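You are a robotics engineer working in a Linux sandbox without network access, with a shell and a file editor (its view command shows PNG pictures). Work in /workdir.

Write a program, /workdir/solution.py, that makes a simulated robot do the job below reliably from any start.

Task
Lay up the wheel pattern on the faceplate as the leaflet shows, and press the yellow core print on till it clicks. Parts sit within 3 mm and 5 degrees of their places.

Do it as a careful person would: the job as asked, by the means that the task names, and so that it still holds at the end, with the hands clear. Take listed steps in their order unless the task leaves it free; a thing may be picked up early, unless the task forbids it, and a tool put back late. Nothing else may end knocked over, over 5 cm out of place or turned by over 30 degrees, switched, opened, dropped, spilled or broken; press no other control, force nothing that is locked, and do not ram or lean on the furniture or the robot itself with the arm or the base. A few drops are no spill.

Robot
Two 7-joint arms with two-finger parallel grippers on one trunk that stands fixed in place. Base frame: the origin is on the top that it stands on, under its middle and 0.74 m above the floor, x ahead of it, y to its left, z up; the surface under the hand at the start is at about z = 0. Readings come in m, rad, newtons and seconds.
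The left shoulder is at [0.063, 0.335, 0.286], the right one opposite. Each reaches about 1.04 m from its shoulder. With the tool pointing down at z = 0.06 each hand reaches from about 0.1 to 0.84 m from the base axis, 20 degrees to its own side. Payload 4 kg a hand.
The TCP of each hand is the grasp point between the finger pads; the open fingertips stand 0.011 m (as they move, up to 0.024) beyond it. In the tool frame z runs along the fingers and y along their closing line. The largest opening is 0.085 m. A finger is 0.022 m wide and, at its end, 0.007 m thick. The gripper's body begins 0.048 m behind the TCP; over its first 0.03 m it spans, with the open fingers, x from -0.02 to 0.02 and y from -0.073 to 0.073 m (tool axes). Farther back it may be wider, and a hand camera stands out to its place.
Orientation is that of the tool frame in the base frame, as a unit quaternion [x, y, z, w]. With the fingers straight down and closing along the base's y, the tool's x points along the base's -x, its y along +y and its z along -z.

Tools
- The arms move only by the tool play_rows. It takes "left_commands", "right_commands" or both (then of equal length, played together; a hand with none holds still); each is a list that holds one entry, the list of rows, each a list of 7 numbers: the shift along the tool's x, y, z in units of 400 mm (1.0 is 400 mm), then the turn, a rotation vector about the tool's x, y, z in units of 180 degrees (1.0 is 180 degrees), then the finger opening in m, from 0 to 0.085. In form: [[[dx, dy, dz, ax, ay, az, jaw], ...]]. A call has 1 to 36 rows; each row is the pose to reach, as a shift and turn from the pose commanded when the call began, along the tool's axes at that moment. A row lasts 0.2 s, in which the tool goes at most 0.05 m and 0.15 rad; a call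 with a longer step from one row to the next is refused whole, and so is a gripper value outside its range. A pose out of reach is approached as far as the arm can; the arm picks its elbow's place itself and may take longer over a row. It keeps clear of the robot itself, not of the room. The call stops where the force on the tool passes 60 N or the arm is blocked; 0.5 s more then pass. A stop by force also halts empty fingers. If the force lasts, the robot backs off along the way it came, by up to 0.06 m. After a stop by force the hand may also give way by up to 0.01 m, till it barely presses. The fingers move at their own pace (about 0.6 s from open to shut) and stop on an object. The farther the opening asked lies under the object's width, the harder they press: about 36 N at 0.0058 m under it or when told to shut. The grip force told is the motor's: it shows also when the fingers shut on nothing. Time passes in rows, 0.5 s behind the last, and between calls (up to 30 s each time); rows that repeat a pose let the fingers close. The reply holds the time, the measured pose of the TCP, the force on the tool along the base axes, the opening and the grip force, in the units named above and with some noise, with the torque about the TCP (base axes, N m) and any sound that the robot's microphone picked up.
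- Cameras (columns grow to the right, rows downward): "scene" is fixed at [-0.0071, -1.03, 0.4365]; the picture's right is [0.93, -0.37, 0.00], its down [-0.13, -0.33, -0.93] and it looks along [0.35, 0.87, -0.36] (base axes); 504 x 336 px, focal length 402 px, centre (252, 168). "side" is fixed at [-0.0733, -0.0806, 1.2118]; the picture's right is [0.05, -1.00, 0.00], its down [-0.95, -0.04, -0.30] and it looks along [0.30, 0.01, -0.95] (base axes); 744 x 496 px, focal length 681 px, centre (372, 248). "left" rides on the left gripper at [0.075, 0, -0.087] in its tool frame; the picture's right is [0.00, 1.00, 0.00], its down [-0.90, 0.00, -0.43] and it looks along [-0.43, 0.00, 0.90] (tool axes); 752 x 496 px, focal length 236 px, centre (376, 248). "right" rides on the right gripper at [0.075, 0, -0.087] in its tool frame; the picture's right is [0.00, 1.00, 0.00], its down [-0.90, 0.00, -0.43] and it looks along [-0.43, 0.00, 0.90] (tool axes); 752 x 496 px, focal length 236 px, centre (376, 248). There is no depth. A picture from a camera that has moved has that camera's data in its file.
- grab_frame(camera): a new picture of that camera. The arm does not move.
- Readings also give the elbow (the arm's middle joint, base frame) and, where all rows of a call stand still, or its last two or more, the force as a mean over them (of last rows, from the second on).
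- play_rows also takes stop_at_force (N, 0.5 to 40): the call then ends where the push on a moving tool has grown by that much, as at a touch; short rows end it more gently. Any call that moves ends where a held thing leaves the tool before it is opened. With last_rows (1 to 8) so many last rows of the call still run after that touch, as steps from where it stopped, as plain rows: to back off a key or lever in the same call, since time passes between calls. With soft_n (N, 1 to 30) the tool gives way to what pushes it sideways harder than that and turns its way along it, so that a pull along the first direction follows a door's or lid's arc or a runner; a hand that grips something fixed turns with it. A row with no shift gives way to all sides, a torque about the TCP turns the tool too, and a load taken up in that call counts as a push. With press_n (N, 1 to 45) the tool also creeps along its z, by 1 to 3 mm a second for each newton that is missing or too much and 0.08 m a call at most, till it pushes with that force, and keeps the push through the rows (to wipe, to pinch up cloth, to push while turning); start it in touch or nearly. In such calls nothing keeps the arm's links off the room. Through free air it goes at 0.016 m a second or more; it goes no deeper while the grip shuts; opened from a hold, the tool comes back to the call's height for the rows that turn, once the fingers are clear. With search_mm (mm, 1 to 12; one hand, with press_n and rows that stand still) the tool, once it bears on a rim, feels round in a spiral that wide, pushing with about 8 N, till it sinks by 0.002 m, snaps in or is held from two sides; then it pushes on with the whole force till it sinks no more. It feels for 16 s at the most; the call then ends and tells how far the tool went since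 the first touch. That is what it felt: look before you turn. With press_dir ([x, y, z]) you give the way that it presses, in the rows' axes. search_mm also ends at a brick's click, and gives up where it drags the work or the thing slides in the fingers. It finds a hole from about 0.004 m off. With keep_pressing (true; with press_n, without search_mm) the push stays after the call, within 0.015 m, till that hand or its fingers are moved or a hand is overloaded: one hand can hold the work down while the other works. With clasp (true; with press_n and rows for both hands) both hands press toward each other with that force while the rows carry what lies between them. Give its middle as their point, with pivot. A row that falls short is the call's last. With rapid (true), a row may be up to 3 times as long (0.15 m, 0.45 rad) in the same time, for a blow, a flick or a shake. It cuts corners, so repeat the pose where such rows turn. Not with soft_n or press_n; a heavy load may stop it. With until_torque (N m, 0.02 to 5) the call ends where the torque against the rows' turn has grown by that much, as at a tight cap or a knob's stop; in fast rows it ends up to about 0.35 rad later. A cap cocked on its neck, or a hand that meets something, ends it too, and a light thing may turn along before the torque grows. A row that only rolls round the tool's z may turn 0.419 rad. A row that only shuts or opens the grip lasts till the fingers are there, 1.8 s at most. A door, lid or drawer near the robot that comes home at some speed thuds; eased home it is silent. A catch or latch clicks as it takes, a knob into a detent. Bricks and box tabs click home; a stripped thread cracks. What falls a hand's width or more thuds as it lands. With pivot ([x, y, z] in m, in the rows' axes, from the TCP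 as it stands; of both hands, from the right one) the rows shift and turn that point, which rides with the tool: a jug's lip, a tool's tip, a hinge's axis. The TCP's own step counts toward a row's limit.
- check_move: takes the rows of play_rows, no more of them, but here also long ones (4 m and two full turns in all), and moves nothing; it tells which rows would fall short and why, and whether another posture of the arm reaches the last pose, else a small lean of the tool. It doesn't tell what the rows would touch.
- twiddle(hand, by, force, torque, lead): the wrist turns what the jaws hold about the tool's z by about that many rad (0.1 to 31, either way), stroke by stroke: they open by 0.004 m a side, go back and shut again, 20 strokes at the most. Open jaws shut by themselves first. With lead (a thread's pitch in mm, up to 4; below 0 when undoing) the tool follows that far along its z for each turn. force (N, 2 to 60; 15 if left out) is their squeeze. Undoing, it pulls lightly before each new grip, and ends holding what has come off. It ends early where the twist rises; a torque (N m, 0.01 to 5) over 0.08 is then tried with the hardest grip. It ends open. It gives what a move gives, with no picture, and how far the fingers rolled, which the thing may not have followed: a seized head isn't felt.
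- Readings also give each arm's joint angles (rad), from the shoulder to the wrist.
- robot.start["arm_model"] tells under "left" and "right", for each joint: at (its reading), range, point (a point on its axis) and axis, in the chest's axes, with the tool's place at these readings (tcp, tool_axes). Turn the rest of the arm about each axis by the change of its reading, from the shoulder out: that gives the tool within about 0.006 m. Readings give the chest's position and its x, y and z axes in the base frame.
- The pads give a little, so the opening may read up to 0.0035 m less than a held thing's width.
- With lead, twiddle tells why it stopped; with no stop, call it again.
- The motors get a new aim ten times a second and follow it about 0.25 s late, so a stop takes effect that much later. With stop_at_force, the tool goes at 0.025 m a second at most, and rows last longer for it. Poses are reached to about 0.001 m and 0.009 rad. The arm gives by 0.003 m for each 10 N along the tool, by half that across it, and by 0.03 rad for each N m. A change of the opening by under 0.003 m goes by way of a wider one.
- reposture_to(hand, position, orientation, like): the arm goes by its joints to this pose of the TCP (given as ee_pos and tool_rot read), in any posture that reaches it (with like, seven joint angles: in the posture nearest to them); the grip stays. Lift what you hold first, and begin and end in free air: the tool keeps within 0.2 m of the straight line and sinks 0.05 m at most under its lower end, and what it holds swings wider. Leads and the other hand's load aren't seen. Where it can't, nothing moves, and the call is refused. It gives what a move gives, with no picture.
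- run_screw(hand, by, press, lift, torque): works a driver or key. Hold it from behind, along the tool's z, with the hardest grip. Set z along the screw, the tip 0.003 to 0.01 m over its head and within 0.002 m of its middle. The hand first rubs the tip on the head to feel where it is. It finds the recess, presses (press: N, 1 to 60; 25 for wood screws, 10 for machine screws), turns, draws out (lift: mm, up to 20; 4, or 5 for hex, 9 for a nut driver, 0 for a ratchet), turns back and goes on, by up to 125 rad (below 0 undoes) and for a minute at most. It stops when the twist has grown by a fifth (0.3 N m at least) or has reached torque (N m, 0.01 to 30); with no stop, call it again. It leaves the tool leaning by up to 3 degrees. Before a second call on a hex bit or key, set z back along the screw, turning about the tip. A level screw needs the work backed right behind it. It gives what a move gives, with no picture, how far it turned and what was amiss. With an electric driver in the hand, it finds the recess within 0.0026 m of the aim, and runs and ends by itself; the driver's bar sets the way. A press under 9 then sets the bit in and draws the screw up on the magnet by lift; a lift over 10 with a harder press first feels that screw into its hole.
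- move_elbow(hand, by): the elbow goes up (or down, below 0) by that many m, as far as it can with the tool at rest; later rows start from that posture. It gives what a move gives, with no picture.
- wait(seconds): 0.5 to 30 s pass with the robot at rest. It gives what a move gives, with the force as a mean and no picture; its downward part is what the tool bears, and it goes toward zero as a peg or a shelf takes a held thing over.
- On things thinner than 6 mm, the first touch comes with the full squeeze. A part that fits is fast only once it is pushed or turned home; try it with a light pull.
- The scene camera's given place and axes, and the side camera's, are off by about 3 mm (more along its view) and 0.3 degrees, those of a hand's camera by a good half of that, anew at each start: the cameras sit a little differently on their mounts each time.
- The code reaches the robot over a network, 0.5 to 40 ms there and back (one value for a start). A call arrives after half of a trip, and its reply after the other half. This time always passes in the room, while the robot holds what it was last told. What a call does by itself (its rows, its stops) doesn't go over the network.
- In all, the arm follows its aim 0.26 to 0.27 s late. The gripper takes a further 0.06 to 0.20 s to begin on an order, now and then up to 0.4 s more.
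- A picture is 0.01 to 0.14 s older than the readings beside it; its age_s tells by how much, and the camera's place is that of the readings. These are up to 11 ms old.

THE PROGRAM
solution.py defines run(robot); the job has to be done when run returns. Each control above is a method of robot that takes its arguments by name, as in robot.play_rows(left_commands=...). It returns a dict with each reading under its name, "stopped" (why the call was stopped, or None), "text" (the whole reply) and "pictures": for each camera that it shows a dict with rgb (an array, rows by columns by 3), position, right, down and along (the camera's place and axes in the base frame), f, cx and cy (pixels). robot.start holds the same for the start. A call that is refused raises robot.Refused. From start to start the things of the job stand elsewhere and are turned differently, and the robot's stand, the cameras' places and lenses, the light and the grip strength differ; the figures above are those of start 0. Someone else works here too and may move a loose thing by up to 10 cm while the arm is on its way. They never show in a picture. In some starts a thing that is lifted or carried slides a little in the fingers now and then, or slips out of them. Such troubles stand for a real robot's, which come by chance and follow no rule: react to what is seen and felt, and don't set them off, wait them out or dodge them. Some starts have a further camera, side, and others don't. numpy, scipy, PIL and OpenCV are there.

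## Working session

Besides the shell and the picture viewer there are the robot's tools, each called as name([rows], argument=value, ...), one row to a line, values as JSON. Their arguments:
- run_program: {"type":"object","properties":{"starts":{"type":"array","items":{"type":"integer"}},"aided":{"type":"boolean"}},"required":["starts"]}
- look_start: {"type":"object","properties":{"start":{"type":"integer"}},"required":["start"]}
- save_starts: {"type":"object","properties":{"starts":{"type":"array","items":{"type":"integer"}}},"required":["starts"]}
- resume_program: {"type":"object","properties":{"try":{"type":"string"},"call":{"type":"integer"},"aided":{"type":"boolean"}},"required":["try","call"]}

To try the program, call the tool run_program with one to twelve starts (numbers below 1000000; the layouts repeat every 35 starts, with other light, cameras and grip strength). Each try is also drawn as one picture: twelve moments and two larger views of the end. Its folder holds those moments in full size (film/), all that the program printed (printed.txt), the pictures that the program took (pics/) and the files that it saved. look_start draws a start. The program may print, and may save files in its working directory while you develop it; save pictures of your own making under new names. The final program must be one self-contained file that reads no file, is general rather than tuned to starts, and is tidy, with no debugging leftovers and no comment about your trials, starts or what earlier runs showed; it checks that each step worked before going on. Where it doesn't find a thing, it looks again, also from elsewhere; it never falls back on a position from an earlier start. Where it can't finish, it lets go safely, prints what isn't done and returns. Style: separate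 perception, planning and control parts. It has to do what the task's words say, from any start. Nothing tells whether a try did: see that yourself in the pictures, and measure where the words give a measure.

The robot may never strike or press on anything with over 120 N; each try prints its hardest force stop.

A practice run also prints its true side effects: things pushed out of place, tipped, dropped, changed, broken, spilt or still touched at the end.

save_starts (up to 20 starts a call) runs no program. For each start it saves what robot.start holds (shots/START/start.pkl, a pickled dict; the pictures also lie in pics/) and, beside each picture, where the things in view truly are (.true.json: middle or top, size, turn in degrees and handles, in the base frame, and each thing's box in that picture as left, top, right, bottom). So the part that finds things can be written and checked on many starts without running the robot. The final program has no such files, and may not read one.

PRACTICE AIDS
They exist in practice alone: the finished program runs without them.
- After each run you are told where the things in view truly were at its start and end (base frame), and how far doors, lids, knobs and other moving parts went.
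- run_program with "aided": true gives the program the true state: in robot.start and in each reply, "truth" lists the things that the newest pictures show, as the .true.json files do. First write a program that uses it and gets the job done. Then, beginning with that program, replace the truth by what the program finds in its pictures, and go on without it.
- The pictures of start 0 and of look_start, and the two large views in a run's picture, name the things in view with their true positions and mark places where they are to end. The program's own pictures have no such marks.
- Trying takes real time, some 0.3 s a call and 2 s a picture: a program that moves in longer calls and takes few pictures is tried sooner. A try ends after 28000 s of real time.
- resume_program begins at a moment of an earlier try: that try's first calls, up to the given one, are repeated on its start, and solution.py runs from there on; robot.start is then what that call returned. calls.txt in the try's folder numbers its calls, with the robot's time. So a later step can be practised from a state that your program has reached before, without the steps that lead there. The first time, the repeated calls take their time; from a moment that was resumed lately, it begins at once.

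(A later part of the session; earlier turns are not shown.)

View /workdir/tmp/a.png

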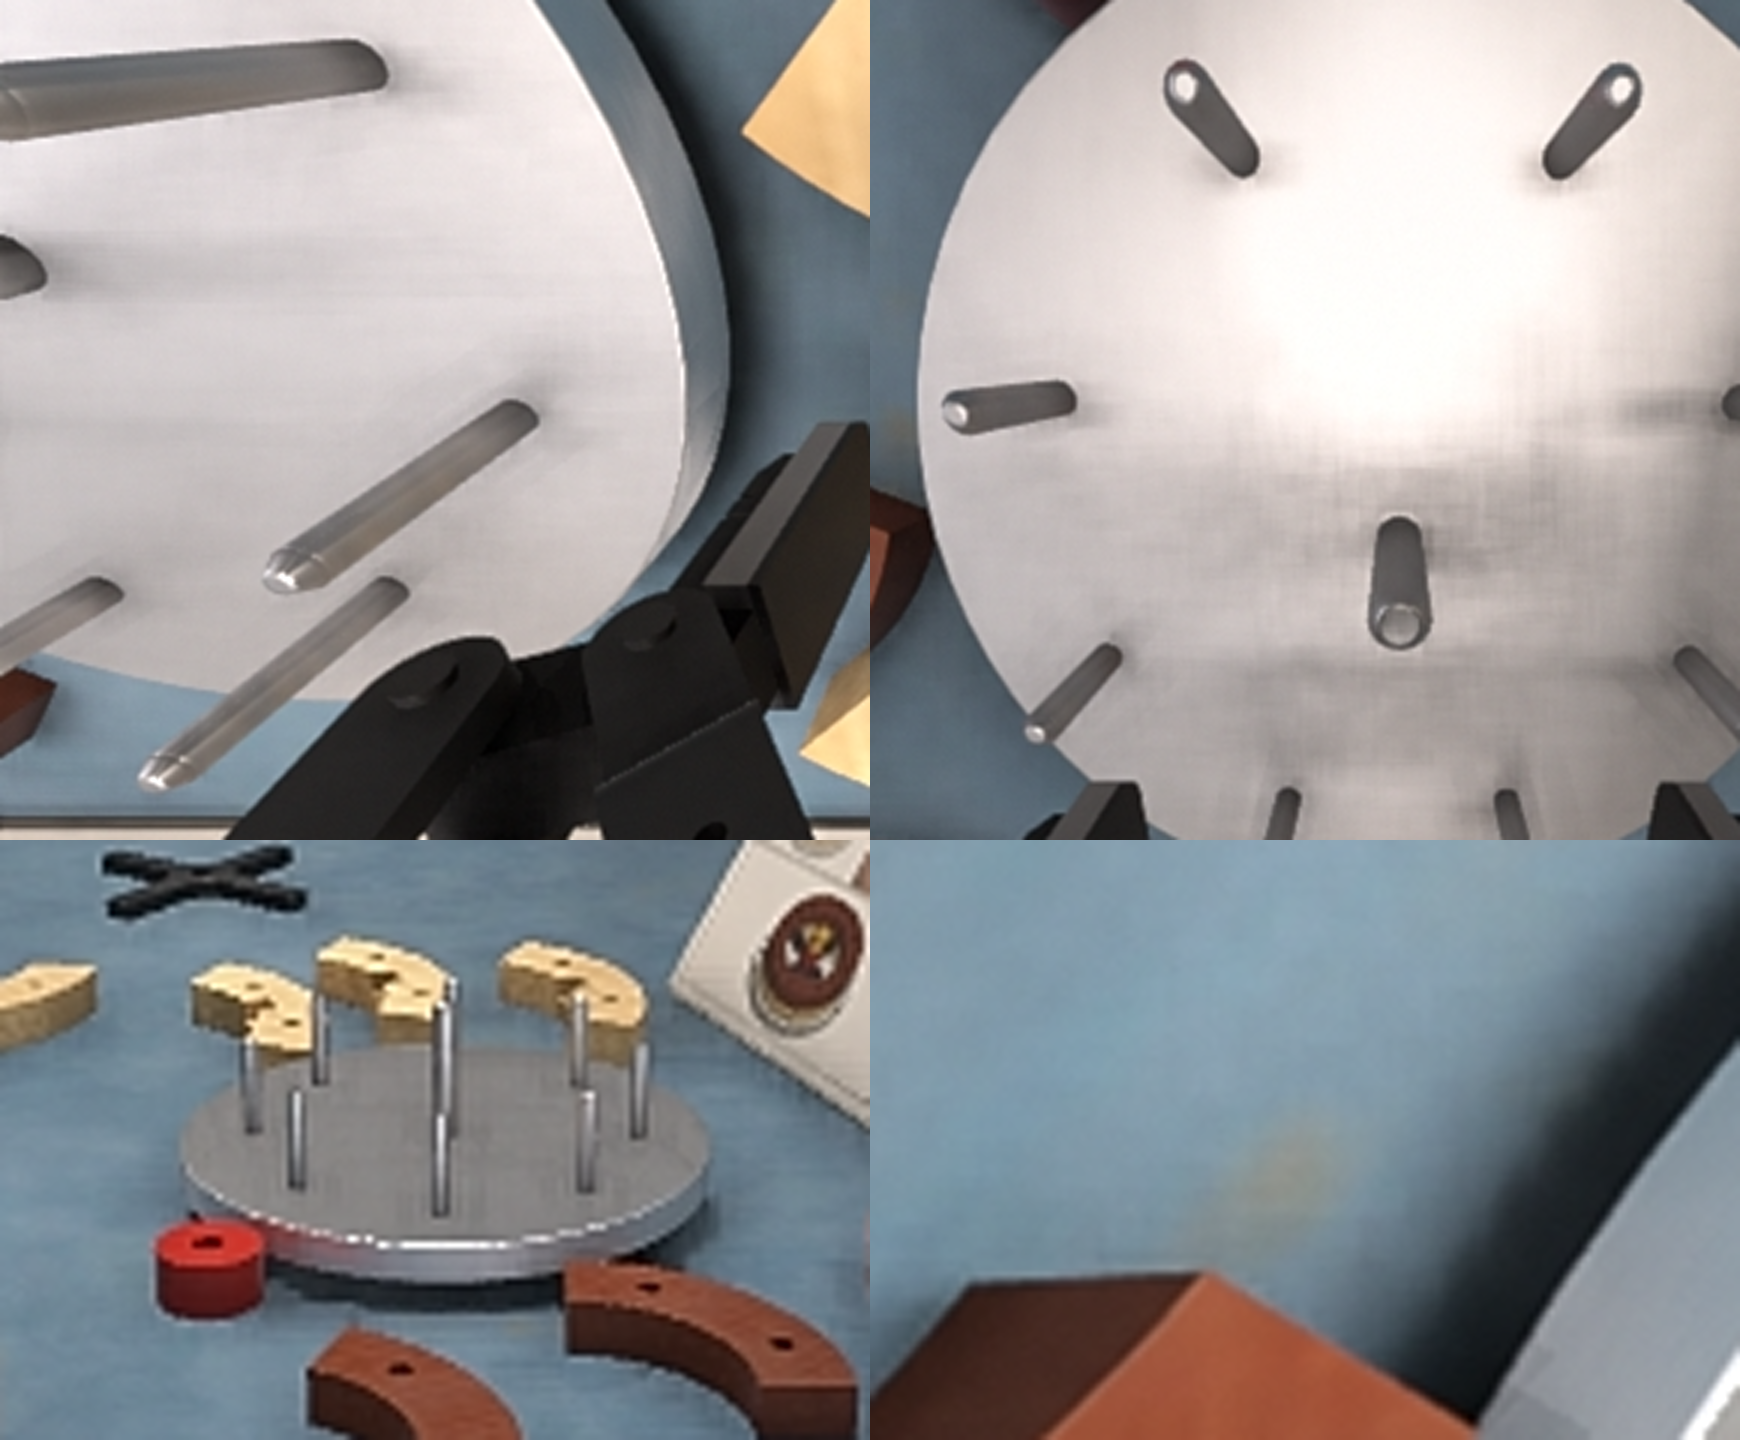

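View /workdir/tmp/b.png

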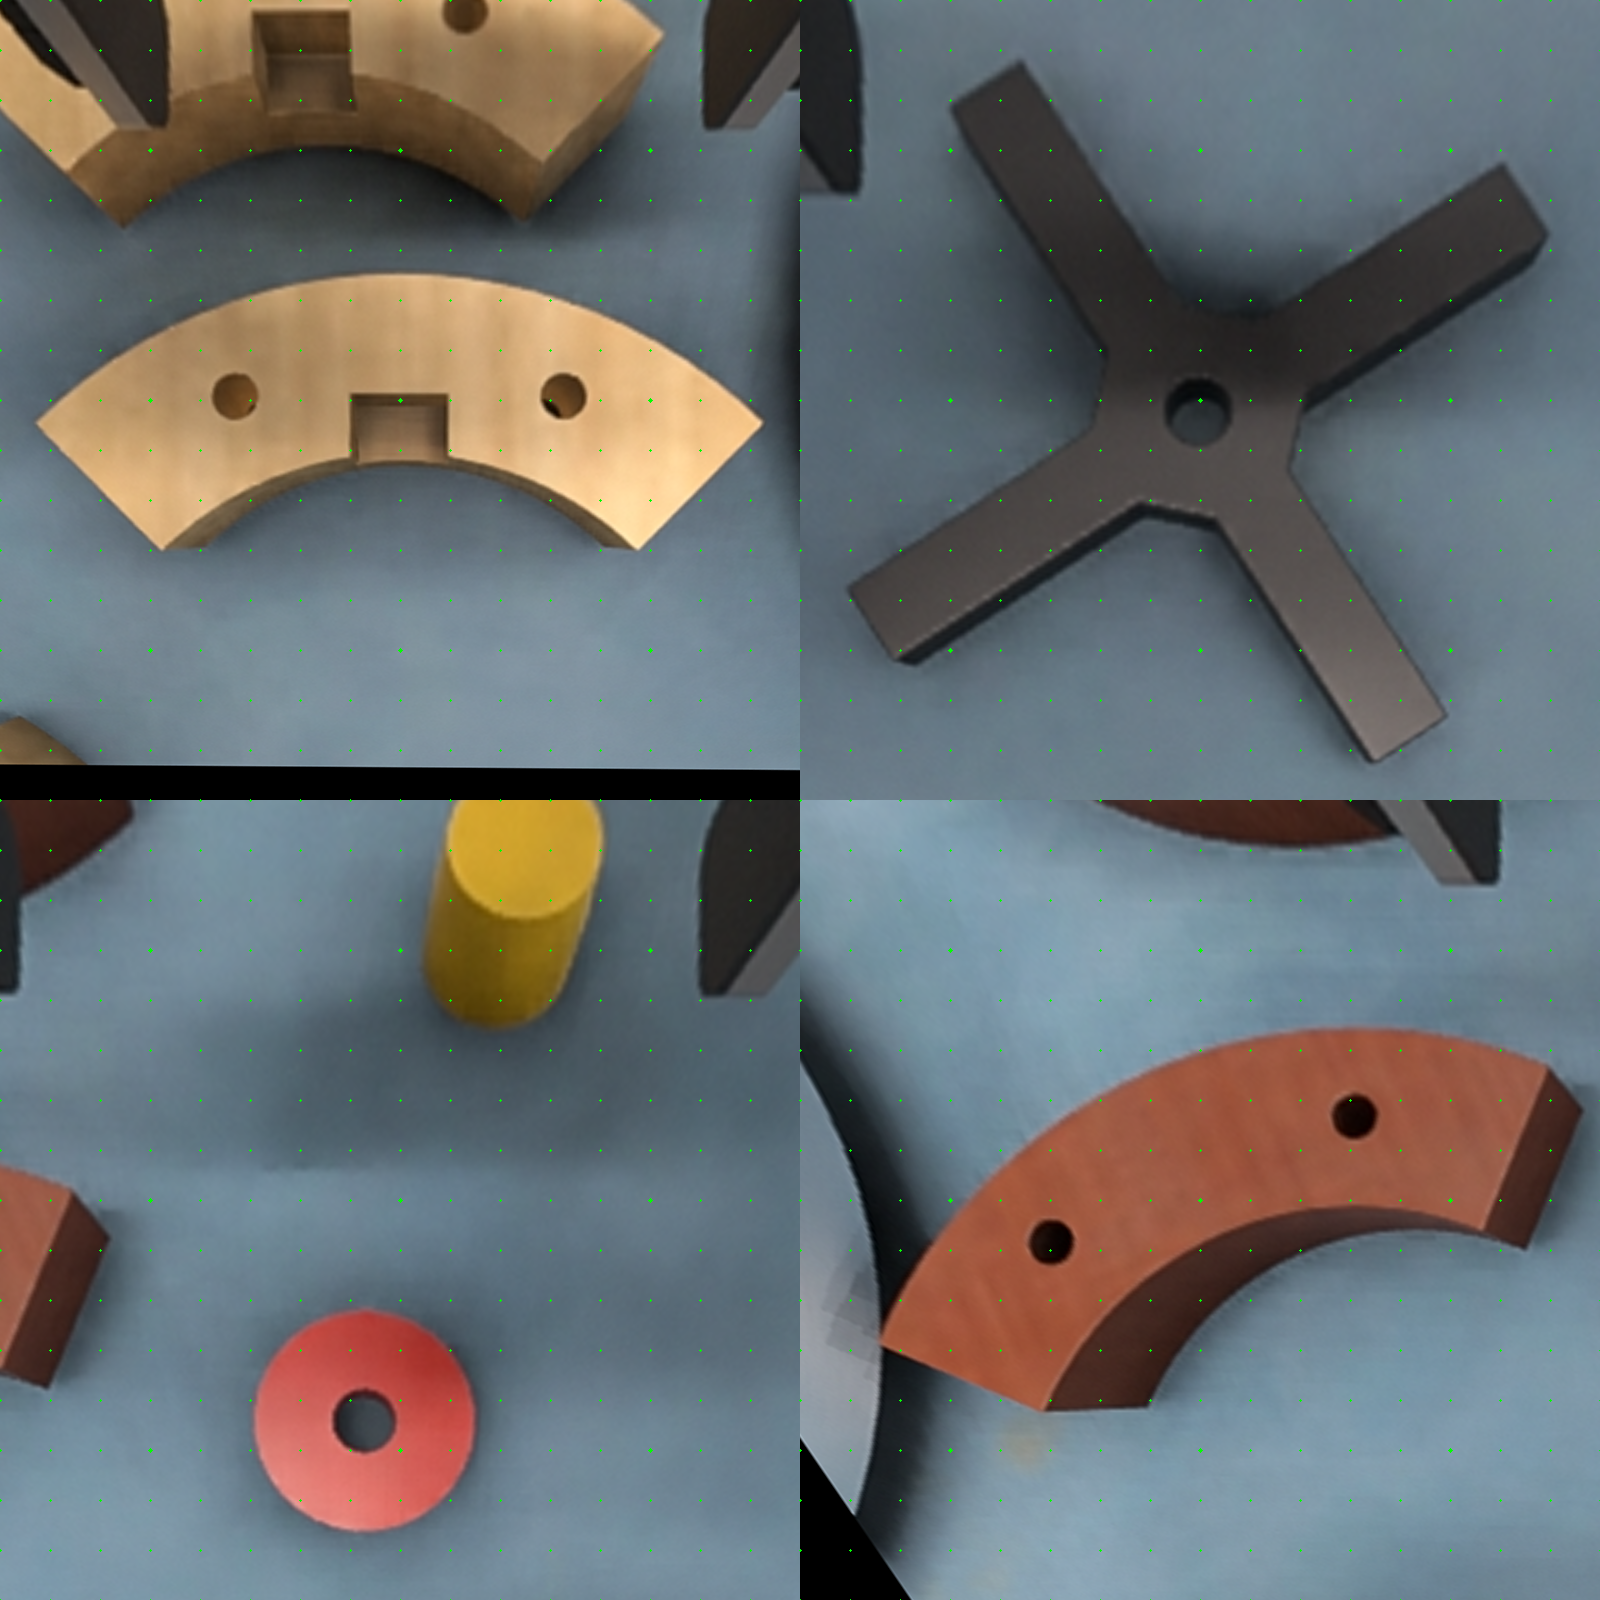

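```bash
cd /workdir; cat > dev/explore_head.py <<'E'
import numpy as np, pickle, os
from scipy.spatial.transform import Rotation as R
def down(yaw):
    c,s=np.cos(np.radians(yaw)),np.sin(np.radians(yaw))
    return R.from_matrix(np.array([[c,s,0],[s,-c,0],[0,0,-1.]]))
class H:
    def __init__(s,robot): s.r=robot;s.st=robot.start;s.jaw={'left':.085,'right':.085};s.log=[]
    def rows(s,hand,p,rot,jaw,step=0.04):
        st=s.st
        p0=np.array(st[hand+'_ee_pos']);r0=R.from_quat(st[hand+'_tool_rot'])
        d=r0.inv().apply(np.array(p)-p0);w=(r0.inv()*rot).as_rotvec()
        n=int(max(np.linalg.norm(d)/step,np.linalg.norm(w)/0.13))+1
        rows=[list(d*k/n/0.4)+list(w*k/n/np.pi)+[jaw] for k in range(1,n+1)]
        return rows
    def go(s,hand,p,yaw,jaw=None,step=0.04,hold=2,**k):
        if jaw is not None: s.jaw[hand]=jaw
        rows=s.rows(hand,p,down(yaw),s.jaw[hand],step)
        r=s.r.play_rows(**{hand+'_commands':[rows+[rows[-1]]*hold]},**k);s.st=r
        e=(down(yaw).inv()*R.from_quat(r[hand+'_tool_rot'])).as_rotvec()
        print(hand,'t',r['clock'],np.round(p,4),yaw,'err',np.round((np.array(r[hand+'_ee_pos'])-p)*1000,1),np.round(e*1000),'w',r[hand+'_width'],'F',r[hand+'_wrist_force'],'q',np.round(r[hand+'_joint angles'],2),r['stopped'],{k:v for k,v in r.items() if not any(x in k for x in ('ee_pos','tool_rot','force','torque','width','joint angles','elbow','chest','text','clock','pictures','stopped','truth'))})
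        return r
    def pic(s,cam,tag):
        r=s.r.grab_frame(camera=cam);s.log.append((tag,cam,r['pictures'][cam],{k:v for k,v in s.st.items() if k!='pictures'}));return r
    def dump(s): pickle.dump(s.log,open('log.pkl','wb'))
E
cat dev/explore_head.py - > solution.py <<'E'
def run(robot):
    h=H(robot);print(os.getcwd(),os.path.exists('/workdir/dev'))
    c=np.array([0.348,-0.103])
    h.go('right',[0.35,-0.45,0.3],180)
    def view(hand,yaw,z,back=0.04):
        d=np.array([np.cos(np.radians(yaw)),np.sin(np.radians(yaw))])
        h.go(hand,[*(c-d*back),z],yaw);return h.pic(hand,'plate')
    r=view('left',180,0.16);print({k:(v if k!='pictures' else 0) for k,v in r.items()})
    for yaw,z in ((90,0.16),(0,0.16),(-90,0.16),(-45,0.24),(45,0.125)): view('left',yaw,z)
    rows=h.rows('left',[0.05,0.2,0.03],down(90),0.085,0.2)
    r=robot.check_move(left_commands=[rows]);print(r)
    r=robot.check_move(left_commands=[[[0,0,0,0,0,-0.5,0.085],[0,0,0,0,0,-1,0.085],[0,0,0,0,0,-1.5,0.085]]]);print(r)
    r=robot.check_move(left_commands=[[[0,0,0,0,0,0.5,0.085],[0,0,0,0,0,1,0.085],[0,0,0,0,0,1.5,0.085]]]);print(r)
    r=robot.check_move(left_commands=[[[0.1,0,0,0,0,0,0.085]]]);print(r)
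    h.go('left',[0.35,0.27,0.15],90)
    for w in (0.085,0.06,0.044,0.036,0.02,0.0):
        h.go('left',[0.35,0.27,0.15],90,jaw=w,hold=4);h.pic('left','jaw')
    for w in (0.0,0.036,0.05,0.085):
        h.go('left',[0.35,0.27,0.04],90,jaw=w,hold=3)
        r=h.go('left',[0.35,0.27,0.0],90,step=0.002,stop_at_force=3)
        h.go('left',[0.35,0.27,0.04],90)
    print(r['text'])
    h.go('left',[0.35,0.27,0.15],90,jaw=0)
    h.go('left',[c[0],c[1]+0.045,0.15],0)
    h.go('left',[c[0],c[1]+0.045,0.075],0)
    h.go('left',[c[0],c[1]+0.045,0.04],0,step=0.002,stop_at_force=3)
    h.go('left',[c[0],c[1]+0.045,0.15],0)
    h.go('left',[0.35,0.3,0.3],90,jaw=0.085)
    for yaw,z in ((180,0.16),(270,0.16),(360,0.16),(450,0.16),(405,0.24),(315,0.125)): view('right',yaw,z)
    h.dump()
E
```

```text
(no output)
```

run_program(starts=[0])

```text
start 0: the program crashed; ended at 50 s after 46 calls; force stops 0; side effects: none; picture: runs/004_start0/film.png
truly, at the start (base frame, m): notched pine segment middle [0.193, 0.179, 0.012], turned -75.0 degrees; mahogany segment middle [0.255, -0.328, 0.012], turned 2.0 degrees; notched pine segment middle [0.331, 0.108, 0.012], turned 0.0 degrees; mahogany segment middle [0.38, -0.299, 0.012], turned 23.0 degrees; notched pine segment middle [0.407, 0.128, 0.012], turned 1.0 degrees; mahogany segment middle [0.495, -0.3, 0.012], turned 180.0 degrees; notched pine segment middle [0.498, 0.083, 0.012], turned -1.0 degrees; mahogany segment middle [0.247, -0.493, 0.012], turned 127.0 degrees; spoke cross middle [0.377, 0.399, 0.006], turned 123.0 degrees; low hub middle [0.365, -0.421, 0.006], turned 18.0 degrees; tall hub middle [0.222, -0.165, 0.012], turned 19.0 degrees; core print middle [0.468, -0.45, 0.014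], turned -71.0 degrees; leaflet middle [0.659, -0.1, 0.133], turned -90.0 degrees
truly, at the end (base frame, m): notched pine segment middle [0.193, 0.179, 0.012], turned -75.0 degrees; mahogany segment middle [0.255, -0.328, 0.012], turned 2.0 degrees; notched pine segment middle [0.331, 0.108, 0.012], turned 0.0 degrees; mahogany segment middle [0.38, -0.299, 0.012], turned 23.0 degrees; notched pine segment middle [0.407, 0.128, 0.012], turned 1.0 degrees; mahogany segment middle [0.495, -0.3, 0.012], turned 180.0 degrees; notched pine segment middle [0.498, 0.083, 0.012], turned -1.0 degrees; mahogany segment middle [0.247, -0.493, 0.012], turned 127.0 degrees; spoke cross middle [0.377, 0.399, 0.006], turned 123.0 degrees; low hub middle [0.365, -0.421, 0.006], turned 18.0 degrees; tall hub middle [0.222, -0.165, 0.012], turned 19.0 degrees; core print middle [0.468, -0.45, 0.014], turned -71.0 degrees; leaflet middle [0.659, -0.1, 0.133], turned -90.0 degrees
s: [-0.599, 1.597, -1.691, 2.33, 1.508, 1.676, 2.983]
left_elbow: [0.4018, 0.5762, 0.2804]
right_ee_pos: [0.3499, -0.4494, 0.2991]
right_tool_rot: [0.001, 1.0, 0.0, 0.001]
right_wrist_force: [0.0, 0.4, 0.1]
right_torque: [0.02, -0.01, -0.01]
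right_width: 0.0852
right_finger_force: 0.1
right_joint angles: [1.663, -0.829, 1.129, 1.878, 0.735, 1.667, 2.524]
right_elbow: [0.0986, -0.6327, 0.5766]
left joints allow a turn about the tool's z of: [0.0, -6.109]
chest position: [-0.0001, 0.0, 0.2859]
chest axes: [[1.0, 0.0, 0.0], [0.0, 1.0, 0.0], [0.0, 0.0, 1.0]]
stopped in row 17 (left hand): the force on the tool changed by as much as was asked; the commanded pose now lies on the row's line, as far along as the tool got
left t 48.5 [0.35 0.27 0.15] 90 err [-1.   0.  -0.1] [1. 4. 3.] w 0.0002 F [-0.1, 1.1, 0.1] q [-0.62  1.31 -1.99  2.19  1.11  1.75  3.05] None {"left joints allow a turn about the tool's z of": [0.175, -6.283]}
left t 49.7 [ 0.348 -0.058  0.15 ] 0 err [1.000e-01 2.569e+02 0.000e+00] [    4.     0. -1235.] w 0.0002 F [0.7, 0.0, -0.9] q [-0.25  1.53 -2.18  2.13  1.18  2.05  3.06] None {'left hand out of reach, approached as far as the arm can': 'row 3 (row 3: joint 6, 7 at its end (1 is at the shoulder); short by 0.005 m and 0.035 rad)', "left joints allow a turn about the tool's z of": [0.0, -6.283]}
left t 50.4 [ 0.348 -0.058  0.075] 0 err [ -1.1 253.8  74.2] [   -4.     6. -1218.] w 0.0002 F [0.6, -0.6, 0.1] q [-0.24  1.52 -2.18  2.14  1.18  2.05  3.06] None {'left hand out of reach, approached as far as the arm can': 'row 1 (row 1: joint 6, 7 at its end (1 is at the shoulder); short by 0.023 m and 0.105 rad)', "left joints allow a turn about the tool's z of": [0.0, -6.283]}
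Traceback (most recent call last):
  File "solution.py", line 50, in run
    h.go('left',[c[0],c[1]+0.045,0.04],0,step=0.002,stop_at_force=3)
    ~~~~^^^^^^^^^^^^^^^^^^^^^^^^^^^^^^^^^^^^^^^^^^^^^^^^^^^^^^^^^^^^
  File "solution.py", line 18, in go
    r=s.r.play_rows(**{hand+'_commands':[rows+[rows[-1]]*hold]},**k);s.st=r
Refused: the rows must be a list of 1 to 36 entries
```

```bash
cd /workdir; grep -v -E '^(left_|right_|chest|clock)' runs/004_start0/printed.txt | cut -c1-900; ls runs/004_start0
```

```text
/workdir/runs/004_start0 True
right t 1.8 [ 0.35 -0.45  0.3 ] 180 err [-0.3  0.5 -0.9] [-0. -2.  2.] w 0.0852 F [0.5, 0.1, 0.3] q [ 1.66 -0.83  1.13  1.88  0.74  1.67  2.52] None {"right joints allow a turn about the tool's z of": [6.283, -0.873]}
left t 4.2 [ 0.388 -0.103  0.16 ] 180 err [ 0.6 -0.1  0.2] [0. 0. 2.] w 0.0851 F [0.2, -0.8, 0.5] q [ 0.83  0.69 -0.16  1.36  0.12  1.1   2.13] None {"left joints allow a turn about the tool's z of": [1.571, -5.934]}
{'stopped': None, 'text': 'taken', 'taken': '', 'pictures': 0}
left t 7.8 [ 0.348 -0.143  0.16 ] 90 err [-0.3 -0.2 -0.5] [ 1. -1. -6.] w 0.0851 F [-0.8, -0.9, -0.1] q [ 0.5   1.02 -1.21  1.3   0.94  1.42  3.06] None {"left joints allow a turn about the tool's z of": [0.0, -6.283]}
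left t 9.5 [ 0.308 -0.103  0.16 ] 0 err [ 32.5 -33.6  -0.9] [   -4.     0. -1337.] w 0.0851 F [-0.3, -0.5, -0.3] q [ 0.54  1.51 -2.05  1.35  1.62  2.05  3.06] None {'left hand out of reach, approached as far as the arm can': 'row 3 (row 3: joint 6, 7 at its end (1 is at the shoulder); short by 0.003 m and 0.122 rad)', "left joints allow a turn about the tool's z of": [0.0, -6.109]}
left t 10.3 [ 0.348 -0.063  0.16 ] -90 err [ -8.1 -73.2  -0.6] [-2.000e+00  6.000e+00 -2.899e+03] w 0.0851 F [0.3, -0.6, -1.1] q [ 0.54  1.51 -2.05  1.35  1.62  2.05  3.06] None {'left hand out of reach, approached as far as the arm can': 'row 1 (row 1: joint 6, 7 at its end (1 is at the shoulder); short by 0.003 m and 0.122 rad)', "left joints allow a turn about the tool's z of": [0.0, -6.109]}
left t 11.1 [ 0.3197 -0.0747  0.24  ] -45 err [ 19.6 -60.1 -80.8] [   -4.     4. -2114.] w 0.0851 F [0.0, 0.0, 0.0] q [ 0.54  1.51 -2.05  1.35  1.61  2.05  3.06] None {'left hand out of reach, approached as far as the arm can': 'row 1 (row 1: joint 6, 7 at its end (1 is at the shoulder); short by 0.005 m and 0.122 rad)', "left joints allow a turn about the tool's z of": [0.0, -6.109]}
left t 11.9 [ 0.3197 -0.1313  0.125 ] 45 err [19.5 -3.6 34.2] [  -5.    0. -543.] w 0.0851 F [0.0, -0.3, -0.5] q [ 0.54  1.51 -2.05  1.35  1.61  2.05  3.06] None {'left hand out of reach, approached as far as the arm can': 'row 1 (row 1: joint 6, 7 at its end (1 is at the shoulder); short by 0.008 m and 0.105 rad)', "left joints allow a turn about the tool's z of": [0.0, -6.109]}
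{'stopped': None, 'text': 'left hand would fall short: row 3 (row 3: joint 4 at its end (1 is at the shoulder); short by 0.112 m and 0.052 rad; no clear posture reaches the last pose from here; it does with the tool turned by [0.367, 0.367, 0.0] rad about the base axes)', 'left hand would fall short': 'row 3 (row 3: joint 4 at its end (1 is at the shoulder); short by 0.112 m and 0.052 rad; no clear posture reaches the last pose from here; it does with the tool turned by [0.367, 0.367, 0.0] rad about the base axes)', 'pictures': {}}
{'stopped': None, 'text': 'every row is in reach', 'every row is in reach': '', 'pictures': {}}
{'stopped': None, 'text': 'left hand would fall short: row 1, 2 (row 1: joint 6, 7 at its end (1 is at the shoulder); short by 0.001 m and 1.571 rad; another posture of the arm reaches the last pose)', 'left hand would fall short': 'row 1, 2 (row 1: joint 6, 7 at its end (1 is at the shoulder); short by 0.001 m and 1.571 rad; another posture of the arm reaches the last pose)', 'pictures': {}}
{'stopped': None, 'text': 'every row is in reach', 'every row is in reach': '', 'pictures': {}}
left t 15.2 [0.35 0.27 0.15] 90 err [ 1.5 -0.1  0.2] [ 4. -1.  3.] w 0.0851 F [0.1, 0.3, -0.3] q [-0.58  1.38 -2.05  2.18  1.12  1.84  3.01] None {"left joints allow a turn about the tool's z of": [0.175, -6.283]}
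left t 16.7 [0.35 0.27 0.15] 90 err [ 0.2 -0.3 -0.1] [-6. -3.  3.] w 0.0851 F [-0.1, 0.7, 0.0] q [-0.58  1.38 -2.06  2.19  1.12  1.83  3.  ] None {"left joints allow a turn about the tool's z of": [0.175, -6.283]}
left t 18.3 [0.35 0.27 0.15] 90 err [ 0.3 -0.4 -0.1] [ 0.  8. -6.] w 0.0603 F [0.0, -0.2, -0.1] q [-0.58  1.37 -2.05  2.18  1.12  1.84  2.99] None {"left joints allow a turn about the tool's z of": [0.175, -6.283]}
left t 19.9 [0.35 0.27 0.15] 90 err [-0.7  0.   0. ] [ 1. -1.  3.] w 0.0444 F [-0.2, 0.0, -0.3] q [-0.58  1.38 -2.05  2.19  1.12  1.84  3.  ] None {"left joints allow a turn about the tool's z of": [0.175, -6.283]}
left t 21.5 [0.35 0.27 0.15] 90 err [-0.7  0.  -0.1] [ 1. -1.  3.] w 0.0364 F [-0.4, 0.3, 0.4] q [-0.58  1.38 -2.05  2.19  1.12  1.84  3.  ] None {"left joints allow a turn about the tool's z of": [0.175, -6.283]}
left t 23.1 [0.35 0.27 0.15] 90 err [0.4 0.4 0.7] [ 0. -3. -3.] w 0.0204 F [-0.2, -0.5, 0.6] q [-0.58  1.38 -2.06  2.18  1.12  1.83  3.  ] None {"left joints allow a turn about the tool's z of": [0.175, -6.283]}
left t 24.7 [0.35 0.27 0.15] 90 err [ 0.1 -0.5 -0.3] [ 0. -3. -3.] w 0.0 F [0.6, -0.2, -0.3] q [-0.58  1.38 -2.05  2.19  1.12  1.83  3.  ] None {"left joints allow a turn about the tool's z of": [0.175, -6.283]}
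left t 26.5 [0.35 0.27 0.04] 90 err [ 1.1  1.1 -0.1] [-7.  4.  6.] w 0.0 F [-0.1, 0.2, 0.4] q [-0.59  1.56 -1.78  2.32  1.42  1.72  2.98] None {"left joints allow a turn about the tool's z of": [0.0, -6.283]}
left t 29.0 [0.35 0.27 0.  ] 90 err [ 0.1  1.2 24. ] [ 3.  0. -1.] w 0.0 F [0.1, 0.5, -0.3] q [-0.6   1.59 -1.74  2.32  1.47  1.71  2.98] stopped in row 10 (left hand): the force on the tool changed by as much as was asked; the commanded pose now lies on the row's line, as far along as the tool got {"left joints allow a turn about the tool's z of": [0.0, -6.109]}
left t 30.1 [0.35 0.27 0.04] 90 err [ 0.1 -1.  -0.3] [ 3.  0. -1.] w 0.0 F [-0.5, -0.8, -0.4] q [-0.59  1.55 -1.78  2.31  1.42  1.71  2.98] None {"left joints allow a turn about the tool's z of": [0.0, -6.283]}
left t 31.5 [0.35 0.27 0.04] 90 err [ 0.7  0.2 -0.3] [-1. -1.  3.] w 0.0359 F [0.4, 0.4, 0.1] q [-0.6   1.55 -1.78  2.31  1.42  1.71  2.99] None {"left joints allow a turn about the tool's z of": [0.0, -6.283]}
left t 34.2 [0.35 0.27 0.  ] 90 err [-0.4  0.1 22.9] [-3.  0.  3.] w 0.0359 F [0.4, -0.9, -0.6] q [-0.6   1.58 -1.73  2.33  1.47  1.7   2.98] stopped in row 11 (left hand): the force on the tool changed by as much as was asked; the commanded pose now lies on the row's line, as far along as the tool got {"left joints allow a turn about the tool's z of": [0.0, -6.109]}
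left t 35.3 [0.35 0.27 0.04] 90 err [-0.6 -0.5  0.8] [-3.  0.  3.] w 0.0359 F [0.2, -0.2, 0.2] q [-0.6   1.54 -1.77  2.32  1.41  1.7   2.98] None {"left joints allow a turn about the tool's z of": [0.0, -6.283]}
left t 36.7 [0.35 0.27 0.04] 90 err [-0.1  0.5 -0.7] [-1. -1. -6.] w 0.0501 F [-0.6, 0.2, -1.4] q [-0.6   1.54 -1.76  2.32  1.42  1.69  2.98] None {"left joints allow a turn about the tool's z of": [0.0, -6.283]}
left t 39.5 [0.35 0.27 0.  ] 90 err [ 0.6  0.3 20.9] [-3.  0. -6.] w 0.0501 F [-0.2, 0.1, 0.9] q [-0.6   1.58 -1.72  2.33  1.48  1.68  2.98] stopped in row 12 (left hand): the force on the tool changed by as much as was asked; the commanded pose now lies on the row's line, as far along as the tool got {"left joints allow a turn about the tool's z of": [0.0, -6.109]}
left t 40.6 [0.35 0.27 0.04] 90 err [ 0.1 -0.4  0.4] [6. 3. 3.] w 0.0501 F [0.9, -0.6, 0.2] q [-0.6   1.53 -1.76  2.31  1.41  1.68  2.99] None {"left joints allow a turn about the tool's z of": [0.0, -6.283]}
left t 42.0 [0.35 0.27 0.04] 90 err [ 0.4  0.7 -1. ] [-3.  0.  3.] w 0.0847 F [0.3, 0.5, 0.1] q [-0.6   1.53 -1.76  2.31  1.42  1.68  2.99] None {"left joints allow a turn about the tool's z of": [0.0, -6.283]}
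left t 45.8 [0.35 0.27 0.  ] 90 err [-0.7 -0.6 10.9] [0. 0. 3.] w 0.0854 F [0.2, 0.5, 0.7] q [-0.6   1.6  -1.69  2.33  1.51  1.68  2.98] stopped in row 17 (left hand): the force on the tool changed by as much as was asked; the commanded pose now lies on the row's line, as far along as the tool got {"left joints allow a turn about the tool's z of": [0.0, -6.109]}
left t 47.0 [0.35 0.27 0.04] 90 err [ 0.4  0.7 -0.4] [ 0.  0. -6.] w 0.0849 F [-0.7, 0.0, -0.4] q [-0.6   1.53 -1.75  2.31  1.42  1.67  2.99] None {"left joints allow a turn about the tool's z of": [0.0, -6.283]}
left joints allow a turn about the tool's z of: [0.0, -6.109]
stopped in row 17 (left hand): the force on the tool changed by as much as was asked; the commanded pose now lies on the row's line, as far along as the tool got
left t 48.5 [0.35 0.27 0.15] 90 err [-1.   0.  -0.1] [1. 4. 3.] w 0.0002 F [-0.1, 1.1, 0.1] q [-0.62  1.31 -1.99  2.19  1.11  1.75  3.05] None {"left joints allow a turn about the tool's z of": [0.175, -6.283]}
left t 49.7 [ 0.348 -0.058  0.15 ] 0 err [1.000e-01 2.569e+02 0.000e+00] [    4.     0. -1235.] w 0.0002 F [0.7, 0.0, -0.9] q [-0.25  1.53 -2.18  2.13  1.18  2.05  3.06] None {'left hand out of reach, approached as far as the arm can': 'row 3 (row 3: joint 6, 7 at its end (1 is at the shoulder); short by 0.005 m and 0.035 rad)', "left joints allow a turn about the tool's z of": [0.0, -6.283]}
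left t 50.4 [ 0.348 -0.058  0.075] 0 err [ -1.1 253.8  74.2] [   -4.     6. -1218.] w 0.0002 F [0.6, -0.6, 0.1] q [-0.24  1.52 -2.18  2.14  1.18  2.05  3.06] None {'left hand out of reach, approached as far as the arm can': 'row 1 (row 1: joint 6, 7 at its end (1 is at the shoulder); short by 0.023 m and 0.105 rad)', "left joints allow a turn about the tool's z of": [0.0, -6.283]}
Traceback (most recent call last):
  File "solution.py", line 50, in run
    h.go('left',[c[0],c[1]+0.045,0.04],0,step=0.002,stop_at_force=3)
    ~~~~^^^^^^^^^^^^^^^^^^^^^^^^^^^^^^^^^^^^^^^^^^^^^^^^^^^^^^^^^^^^
  File "solution.py", line 18, in go
    r=s.r.play_rows(**{hand+'_commands':[rows+[rows[-1]]*hold]},**k);s.st=r
Refused: the rows must be a list of 1 to 36 entries
calls.txt
film
film.png
pics
printed.txt
solution.py
```

```bash
cd /workdir; cat dev/explore_head.py - > solution.py <<'E'
def toolpose(p):
    C=np.c_[p['right'],p['down'],p['along']]
    a=np.arctan2(0.431,0.9024)
    M=np.array([[0,-np.cos(a),-np.sin(a)],[1,0,0],[0,-np.sin(a),np.cos(a)]])
    return R.from_matrix(C@M.T)
def run(robot):
    h=H(robot)
    c=np.array([0.348,-0.103])
    h.go('right',[0.35,-0.45,0.3],180)
    def view(hand,yaw,z,back=0.04):
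        d=np.array([np.cos(np.radians(yaw)),np.sin(np.radians(yaw))])
        h.go(hand,[*(c-d*back),z],yaw);return h.pic(hand,'plate')
    for yaw,z in ((180,0.16),(270,0.16),(360,0.16),(405,0.125),(315,0.24),(225,0.13)): view('left',yaw,z)
    h.go('left',[0.35,0.27,0.15],300)
    for w in (0.085,0.06,0.044,0.036,0.02,0.0):
        h.go('left',[0.35,0.27,0.15],300,jaw=w,hold=4);h.pic('left','jaw')
    h.go('left',[c[0],c[1]+0.045,0.15],360)
    h.go('left',[c[0],c[1]+0.045,0.075],360)
    h.go('left',[c[0],c[1]+0.045,0.04],360,step=0.002,stop_at_force=3)
    h.go('left',[c[0],c[1]+0.045,0.14],360)
    def step(d,w=(0,0,0),n=3):
        r=robot.play_rows(left_commands=[[[*(np.array(d)/400),*(np.array(w)/1000/np.pi),0.0]]*n]);h.st=r
        print('step',d,w,np.round((np.array(r['left_ee_pos'])-[c[0],c[1]+0.045,0.14])*1000,1),np.round((down(0).inv()*R.from_quat(r['left_tool_rot'])).as_rotvec()*1000,1),r['left_joint angles'])
    for k in range(3): step((0,0,0))
    r=robot.wait(seconds=2);print(r['left_ee_pos'])
    for k in range(8): step((0.25,0,0))
    for k in range(8): step((-0.25,0,0))
    for k in range(8): step((0,0.25,0))
    for k in range(8): step((0,-0.25,0))
    for k in range(8): step((0,0,0),(0,0,2))
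    for k in range(8): step((0,0,0),(0,0,-2))
    for k in range(10): step((0,0,4))
    for k in range(10): step((0,0,-4))
    h.go('left',[0.35,0.3,0.3],360,jaw=0.085)
    for yaw,z in ((180,0.16),(90,0.16),(0,0.16),(-45,0.125),(45,0.24),(135,0.13)): view('right',yaw,z)
    h.go('right',[0.35,-0.42,0.12],45)
    h.go('right',[0.35,-0.42,0.12],0)
    h.go('right',[0.44,-0.44,0.07],0);h.pic('right','print')
    h.go('right',[0.44,-0.44,0.07],90);h.pic('right','print')
    h.go('right',[0.25,-0.2,0.1],90);h.pic('right','hub')
    h.dump()
E
```

```text
(no output)
```

run_program(starts=[0], aided=true)

```text
start 0: the program ran to its end; ended at 163 s after 123 calls; force stops 0; side effects: none; picture: runs/005_start0/film.png
truly, at the start (base frame, m): notched pine segment middle [0.193, 0.179, 0.012], turned -75.0 degrees; mahogany segment middle [0.255, -0.328, 0.012], turned 2.0 degrees; notched pine segment middle [0.331, 0.108, 0.012], turned 0.0 degrees; mahogany segment middle [0.38, -0.299, 0.012], turned 23.0 degrees; notched pine segment middle [0.407, 0.128, 0.012], turned 1.0 degrees; mahogany segment middle [0.495, -0.3, 0.012], turned 180.0 degrees; notched pine segment middle [0.498, 0.083, 0.012], turned -1.0 degrees; mahogany segment middle [0.247, -0.493, 0.012], turned 127.0 degrees; spoke cross middle [0.377, 0.399, 0.006], turned 123.0 degrees; low hub middle [0.365, -0.421, 0.006], turned 18.0 degrees; tall hub middle [0.222, -0.165, 0.012], turned 19.0 degrees; core print middle [0.468, -0.45, 0.014], turned -71.0 degrees; leaflet middle [0.659, -0.1, 0.133], turned -90.0 degrees
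truly, at the end (base frame, m): notched pine segment middle [0.193, 0.179, 0.012], turned -75.0 degrees; mahogany segment middle [0.255, -0.328, 0.012], turned 2.0 degrees; notched pine segment middle [0.331, 0.108, 0.012], turned 0.0 degrees; mahogany segment middle [0.38, -0.299, 0.012], turned 23.0 degrees; notched pine segment middle [0.407, 0.128, 0.012], turned 1.0 degrees; mahogany segment middle [0.495, -0.3, 0.012], turned 180.0 degrees; notched pine segment middle [0.498, 0.083, 0.012], turned -1.0 degrees; mahogany segment middle [0.247, -0.493, 0.012], turned 127.0 degrees; spoke cross middle [0.377, 0.399, 0.006], turned 123.0 degrees; low hub middle [0.365, -0.421, 0.006], turned 18.0 degrees; tall hub middle [0.222, -0.165, 0.012], turned 19.0 degrees; core print middle [0.468, -0.45, 0.014], turned -71.0 degrees; leaflet middle [0.659, -0.1, 0.133], turned -90.0 degrees
oints allow a turn about the tool's z of": [4.538, -2.793]}
right t 132.4 [ 0.388 -0.103  0.16 ] 180 err [-1.4 -0.5  0. ] [-0. -2.  2.] w 0.0852 F [-0.6, 0.4, 0.8] q [ 2.9  -0.74  1.84  1.92  0.81  1.13  1.76] None {"right joints allow a turn about the tool's z of": [5.061, -1.745]}
right t 136.0 [ 0.348 -0.143  0.16 ] 90 err [1.3 0.7 0.4] [ 4. -1. -3.] w 0.0852 F [0.1, 0.3, -0.3] q [ 2.91 -0.44  2.14  2.08  0.48  0.88  0.53] None {"right joints allow a turn about the tool's z of": [3.665, -3.491]}
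right t 139.6 [ 0.308 -0.103  0.16 ] 0 err [-0.2  0.1  0.2] [2. 0. 0.] w 0.0852 F [-0.3, 0.5, -0.7] q [ 3.01 -0.46  2.05  2.11  0.53  0.88 -1.27] None {"right joints allow a turn about the tool's z of": [1.745, -5.061]}
right t 142.0 [ 0.3197 -0.0747  0.125 ] -45 err [-0.3 -0.5 -0.5] [3. 1. 2.] w 0.0852 F [0.4, -0.5, -0.7] q [ 3.06 -0.72  1.92  2.08  0.85  0.97 -2.4 ] None {"right joints allow a turn about the tool's z of": [0.698, -5.76]}
right t 145.6 [ 0.3197 -0.1313  0.24  ] 45 err [ 0.8 -0.5  0.4] [-2. -5. -0.] w 0.0852 F [0.1, 1.3, 0.8] q [ 2.77 -0.91  1.24  1.98  0.84  1.57 -0.93] None {"right joints allow a turn about the tool's z of": [2.967, -4.363]}
right t 149.2 [ 0.3763 -0.1313  0.13  ] 135 err [-0.5  1.   0.3] [ 0.  6. -4.] w 0.0852 F [-0.8, -0.1, 0.0] q [ 2.86 -1.31  1.31  2.04  1.22  1.67  0.56] None {"right joints allow a turn about the tool's z of": [4.363, -2.618]}
right t 152.8 [ 0.35 -0.42  0.12] 45 err [0.2 0.1 0.4] [-7.  6.  1.] w 0.0852 F [-0.3, 0.5, -0.6] q [ 1.92 -1.26  1.28  2.27  1.16  1.58 -0.32] None {"right joints allow a turn about the tool's z of": [4.189, -3.491]}
right t 155.2 [ 0.35 -0.42  0.12] 0 err [-0.3  0.3 -0.4] [-4. -2.  4.] w 0.0852 F [-0.4, 0.1, -0.3] q [ 1.89 -1.13  1.4   2.26  1.12  1.42 -1.02] None {"right joints allow a turn about the tool's z of": [3.316, -4.363]}
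right t 156.7 [ 0.44 -0.44  0.07] 0 err [-0.2  1.2 -1.3] [ 0. -6. -4.] w 0.0852 F [-0.3, 0.1, 0.4] q [ 2.03 -1.26  1.59  2.03  1.3   1.42 -0.89] None {"right joints allow a turn about the tool's z of": [3.316, -4.014]}
right t 160.3 [ 0.44 -0.44  0.07] 90 err [-0.2 -0.9  0.8] [-8.  6.  3.] w 0.0852 F [-0.3, -0.2, 0.1] q [ 2.03 -1.41  1.44  2.04  1.37  1.6   0.63] None {"right joints allow a turn about the tool's z of": [4.887, -2.443]}
right t 162.9 [ 0.25 -0.2   0.1 ] 90 err [-0.3  0.2  1.6] [ 1. -1.  0.] w 0.0852 F [0.1, -0.1, -0.7] q [ 2.74 -1.06  1.38  2.5   1.11  1.28 -0.5 ] None {"right joints allow a turn about the tool's z of": [3.665, -2.967]}
```

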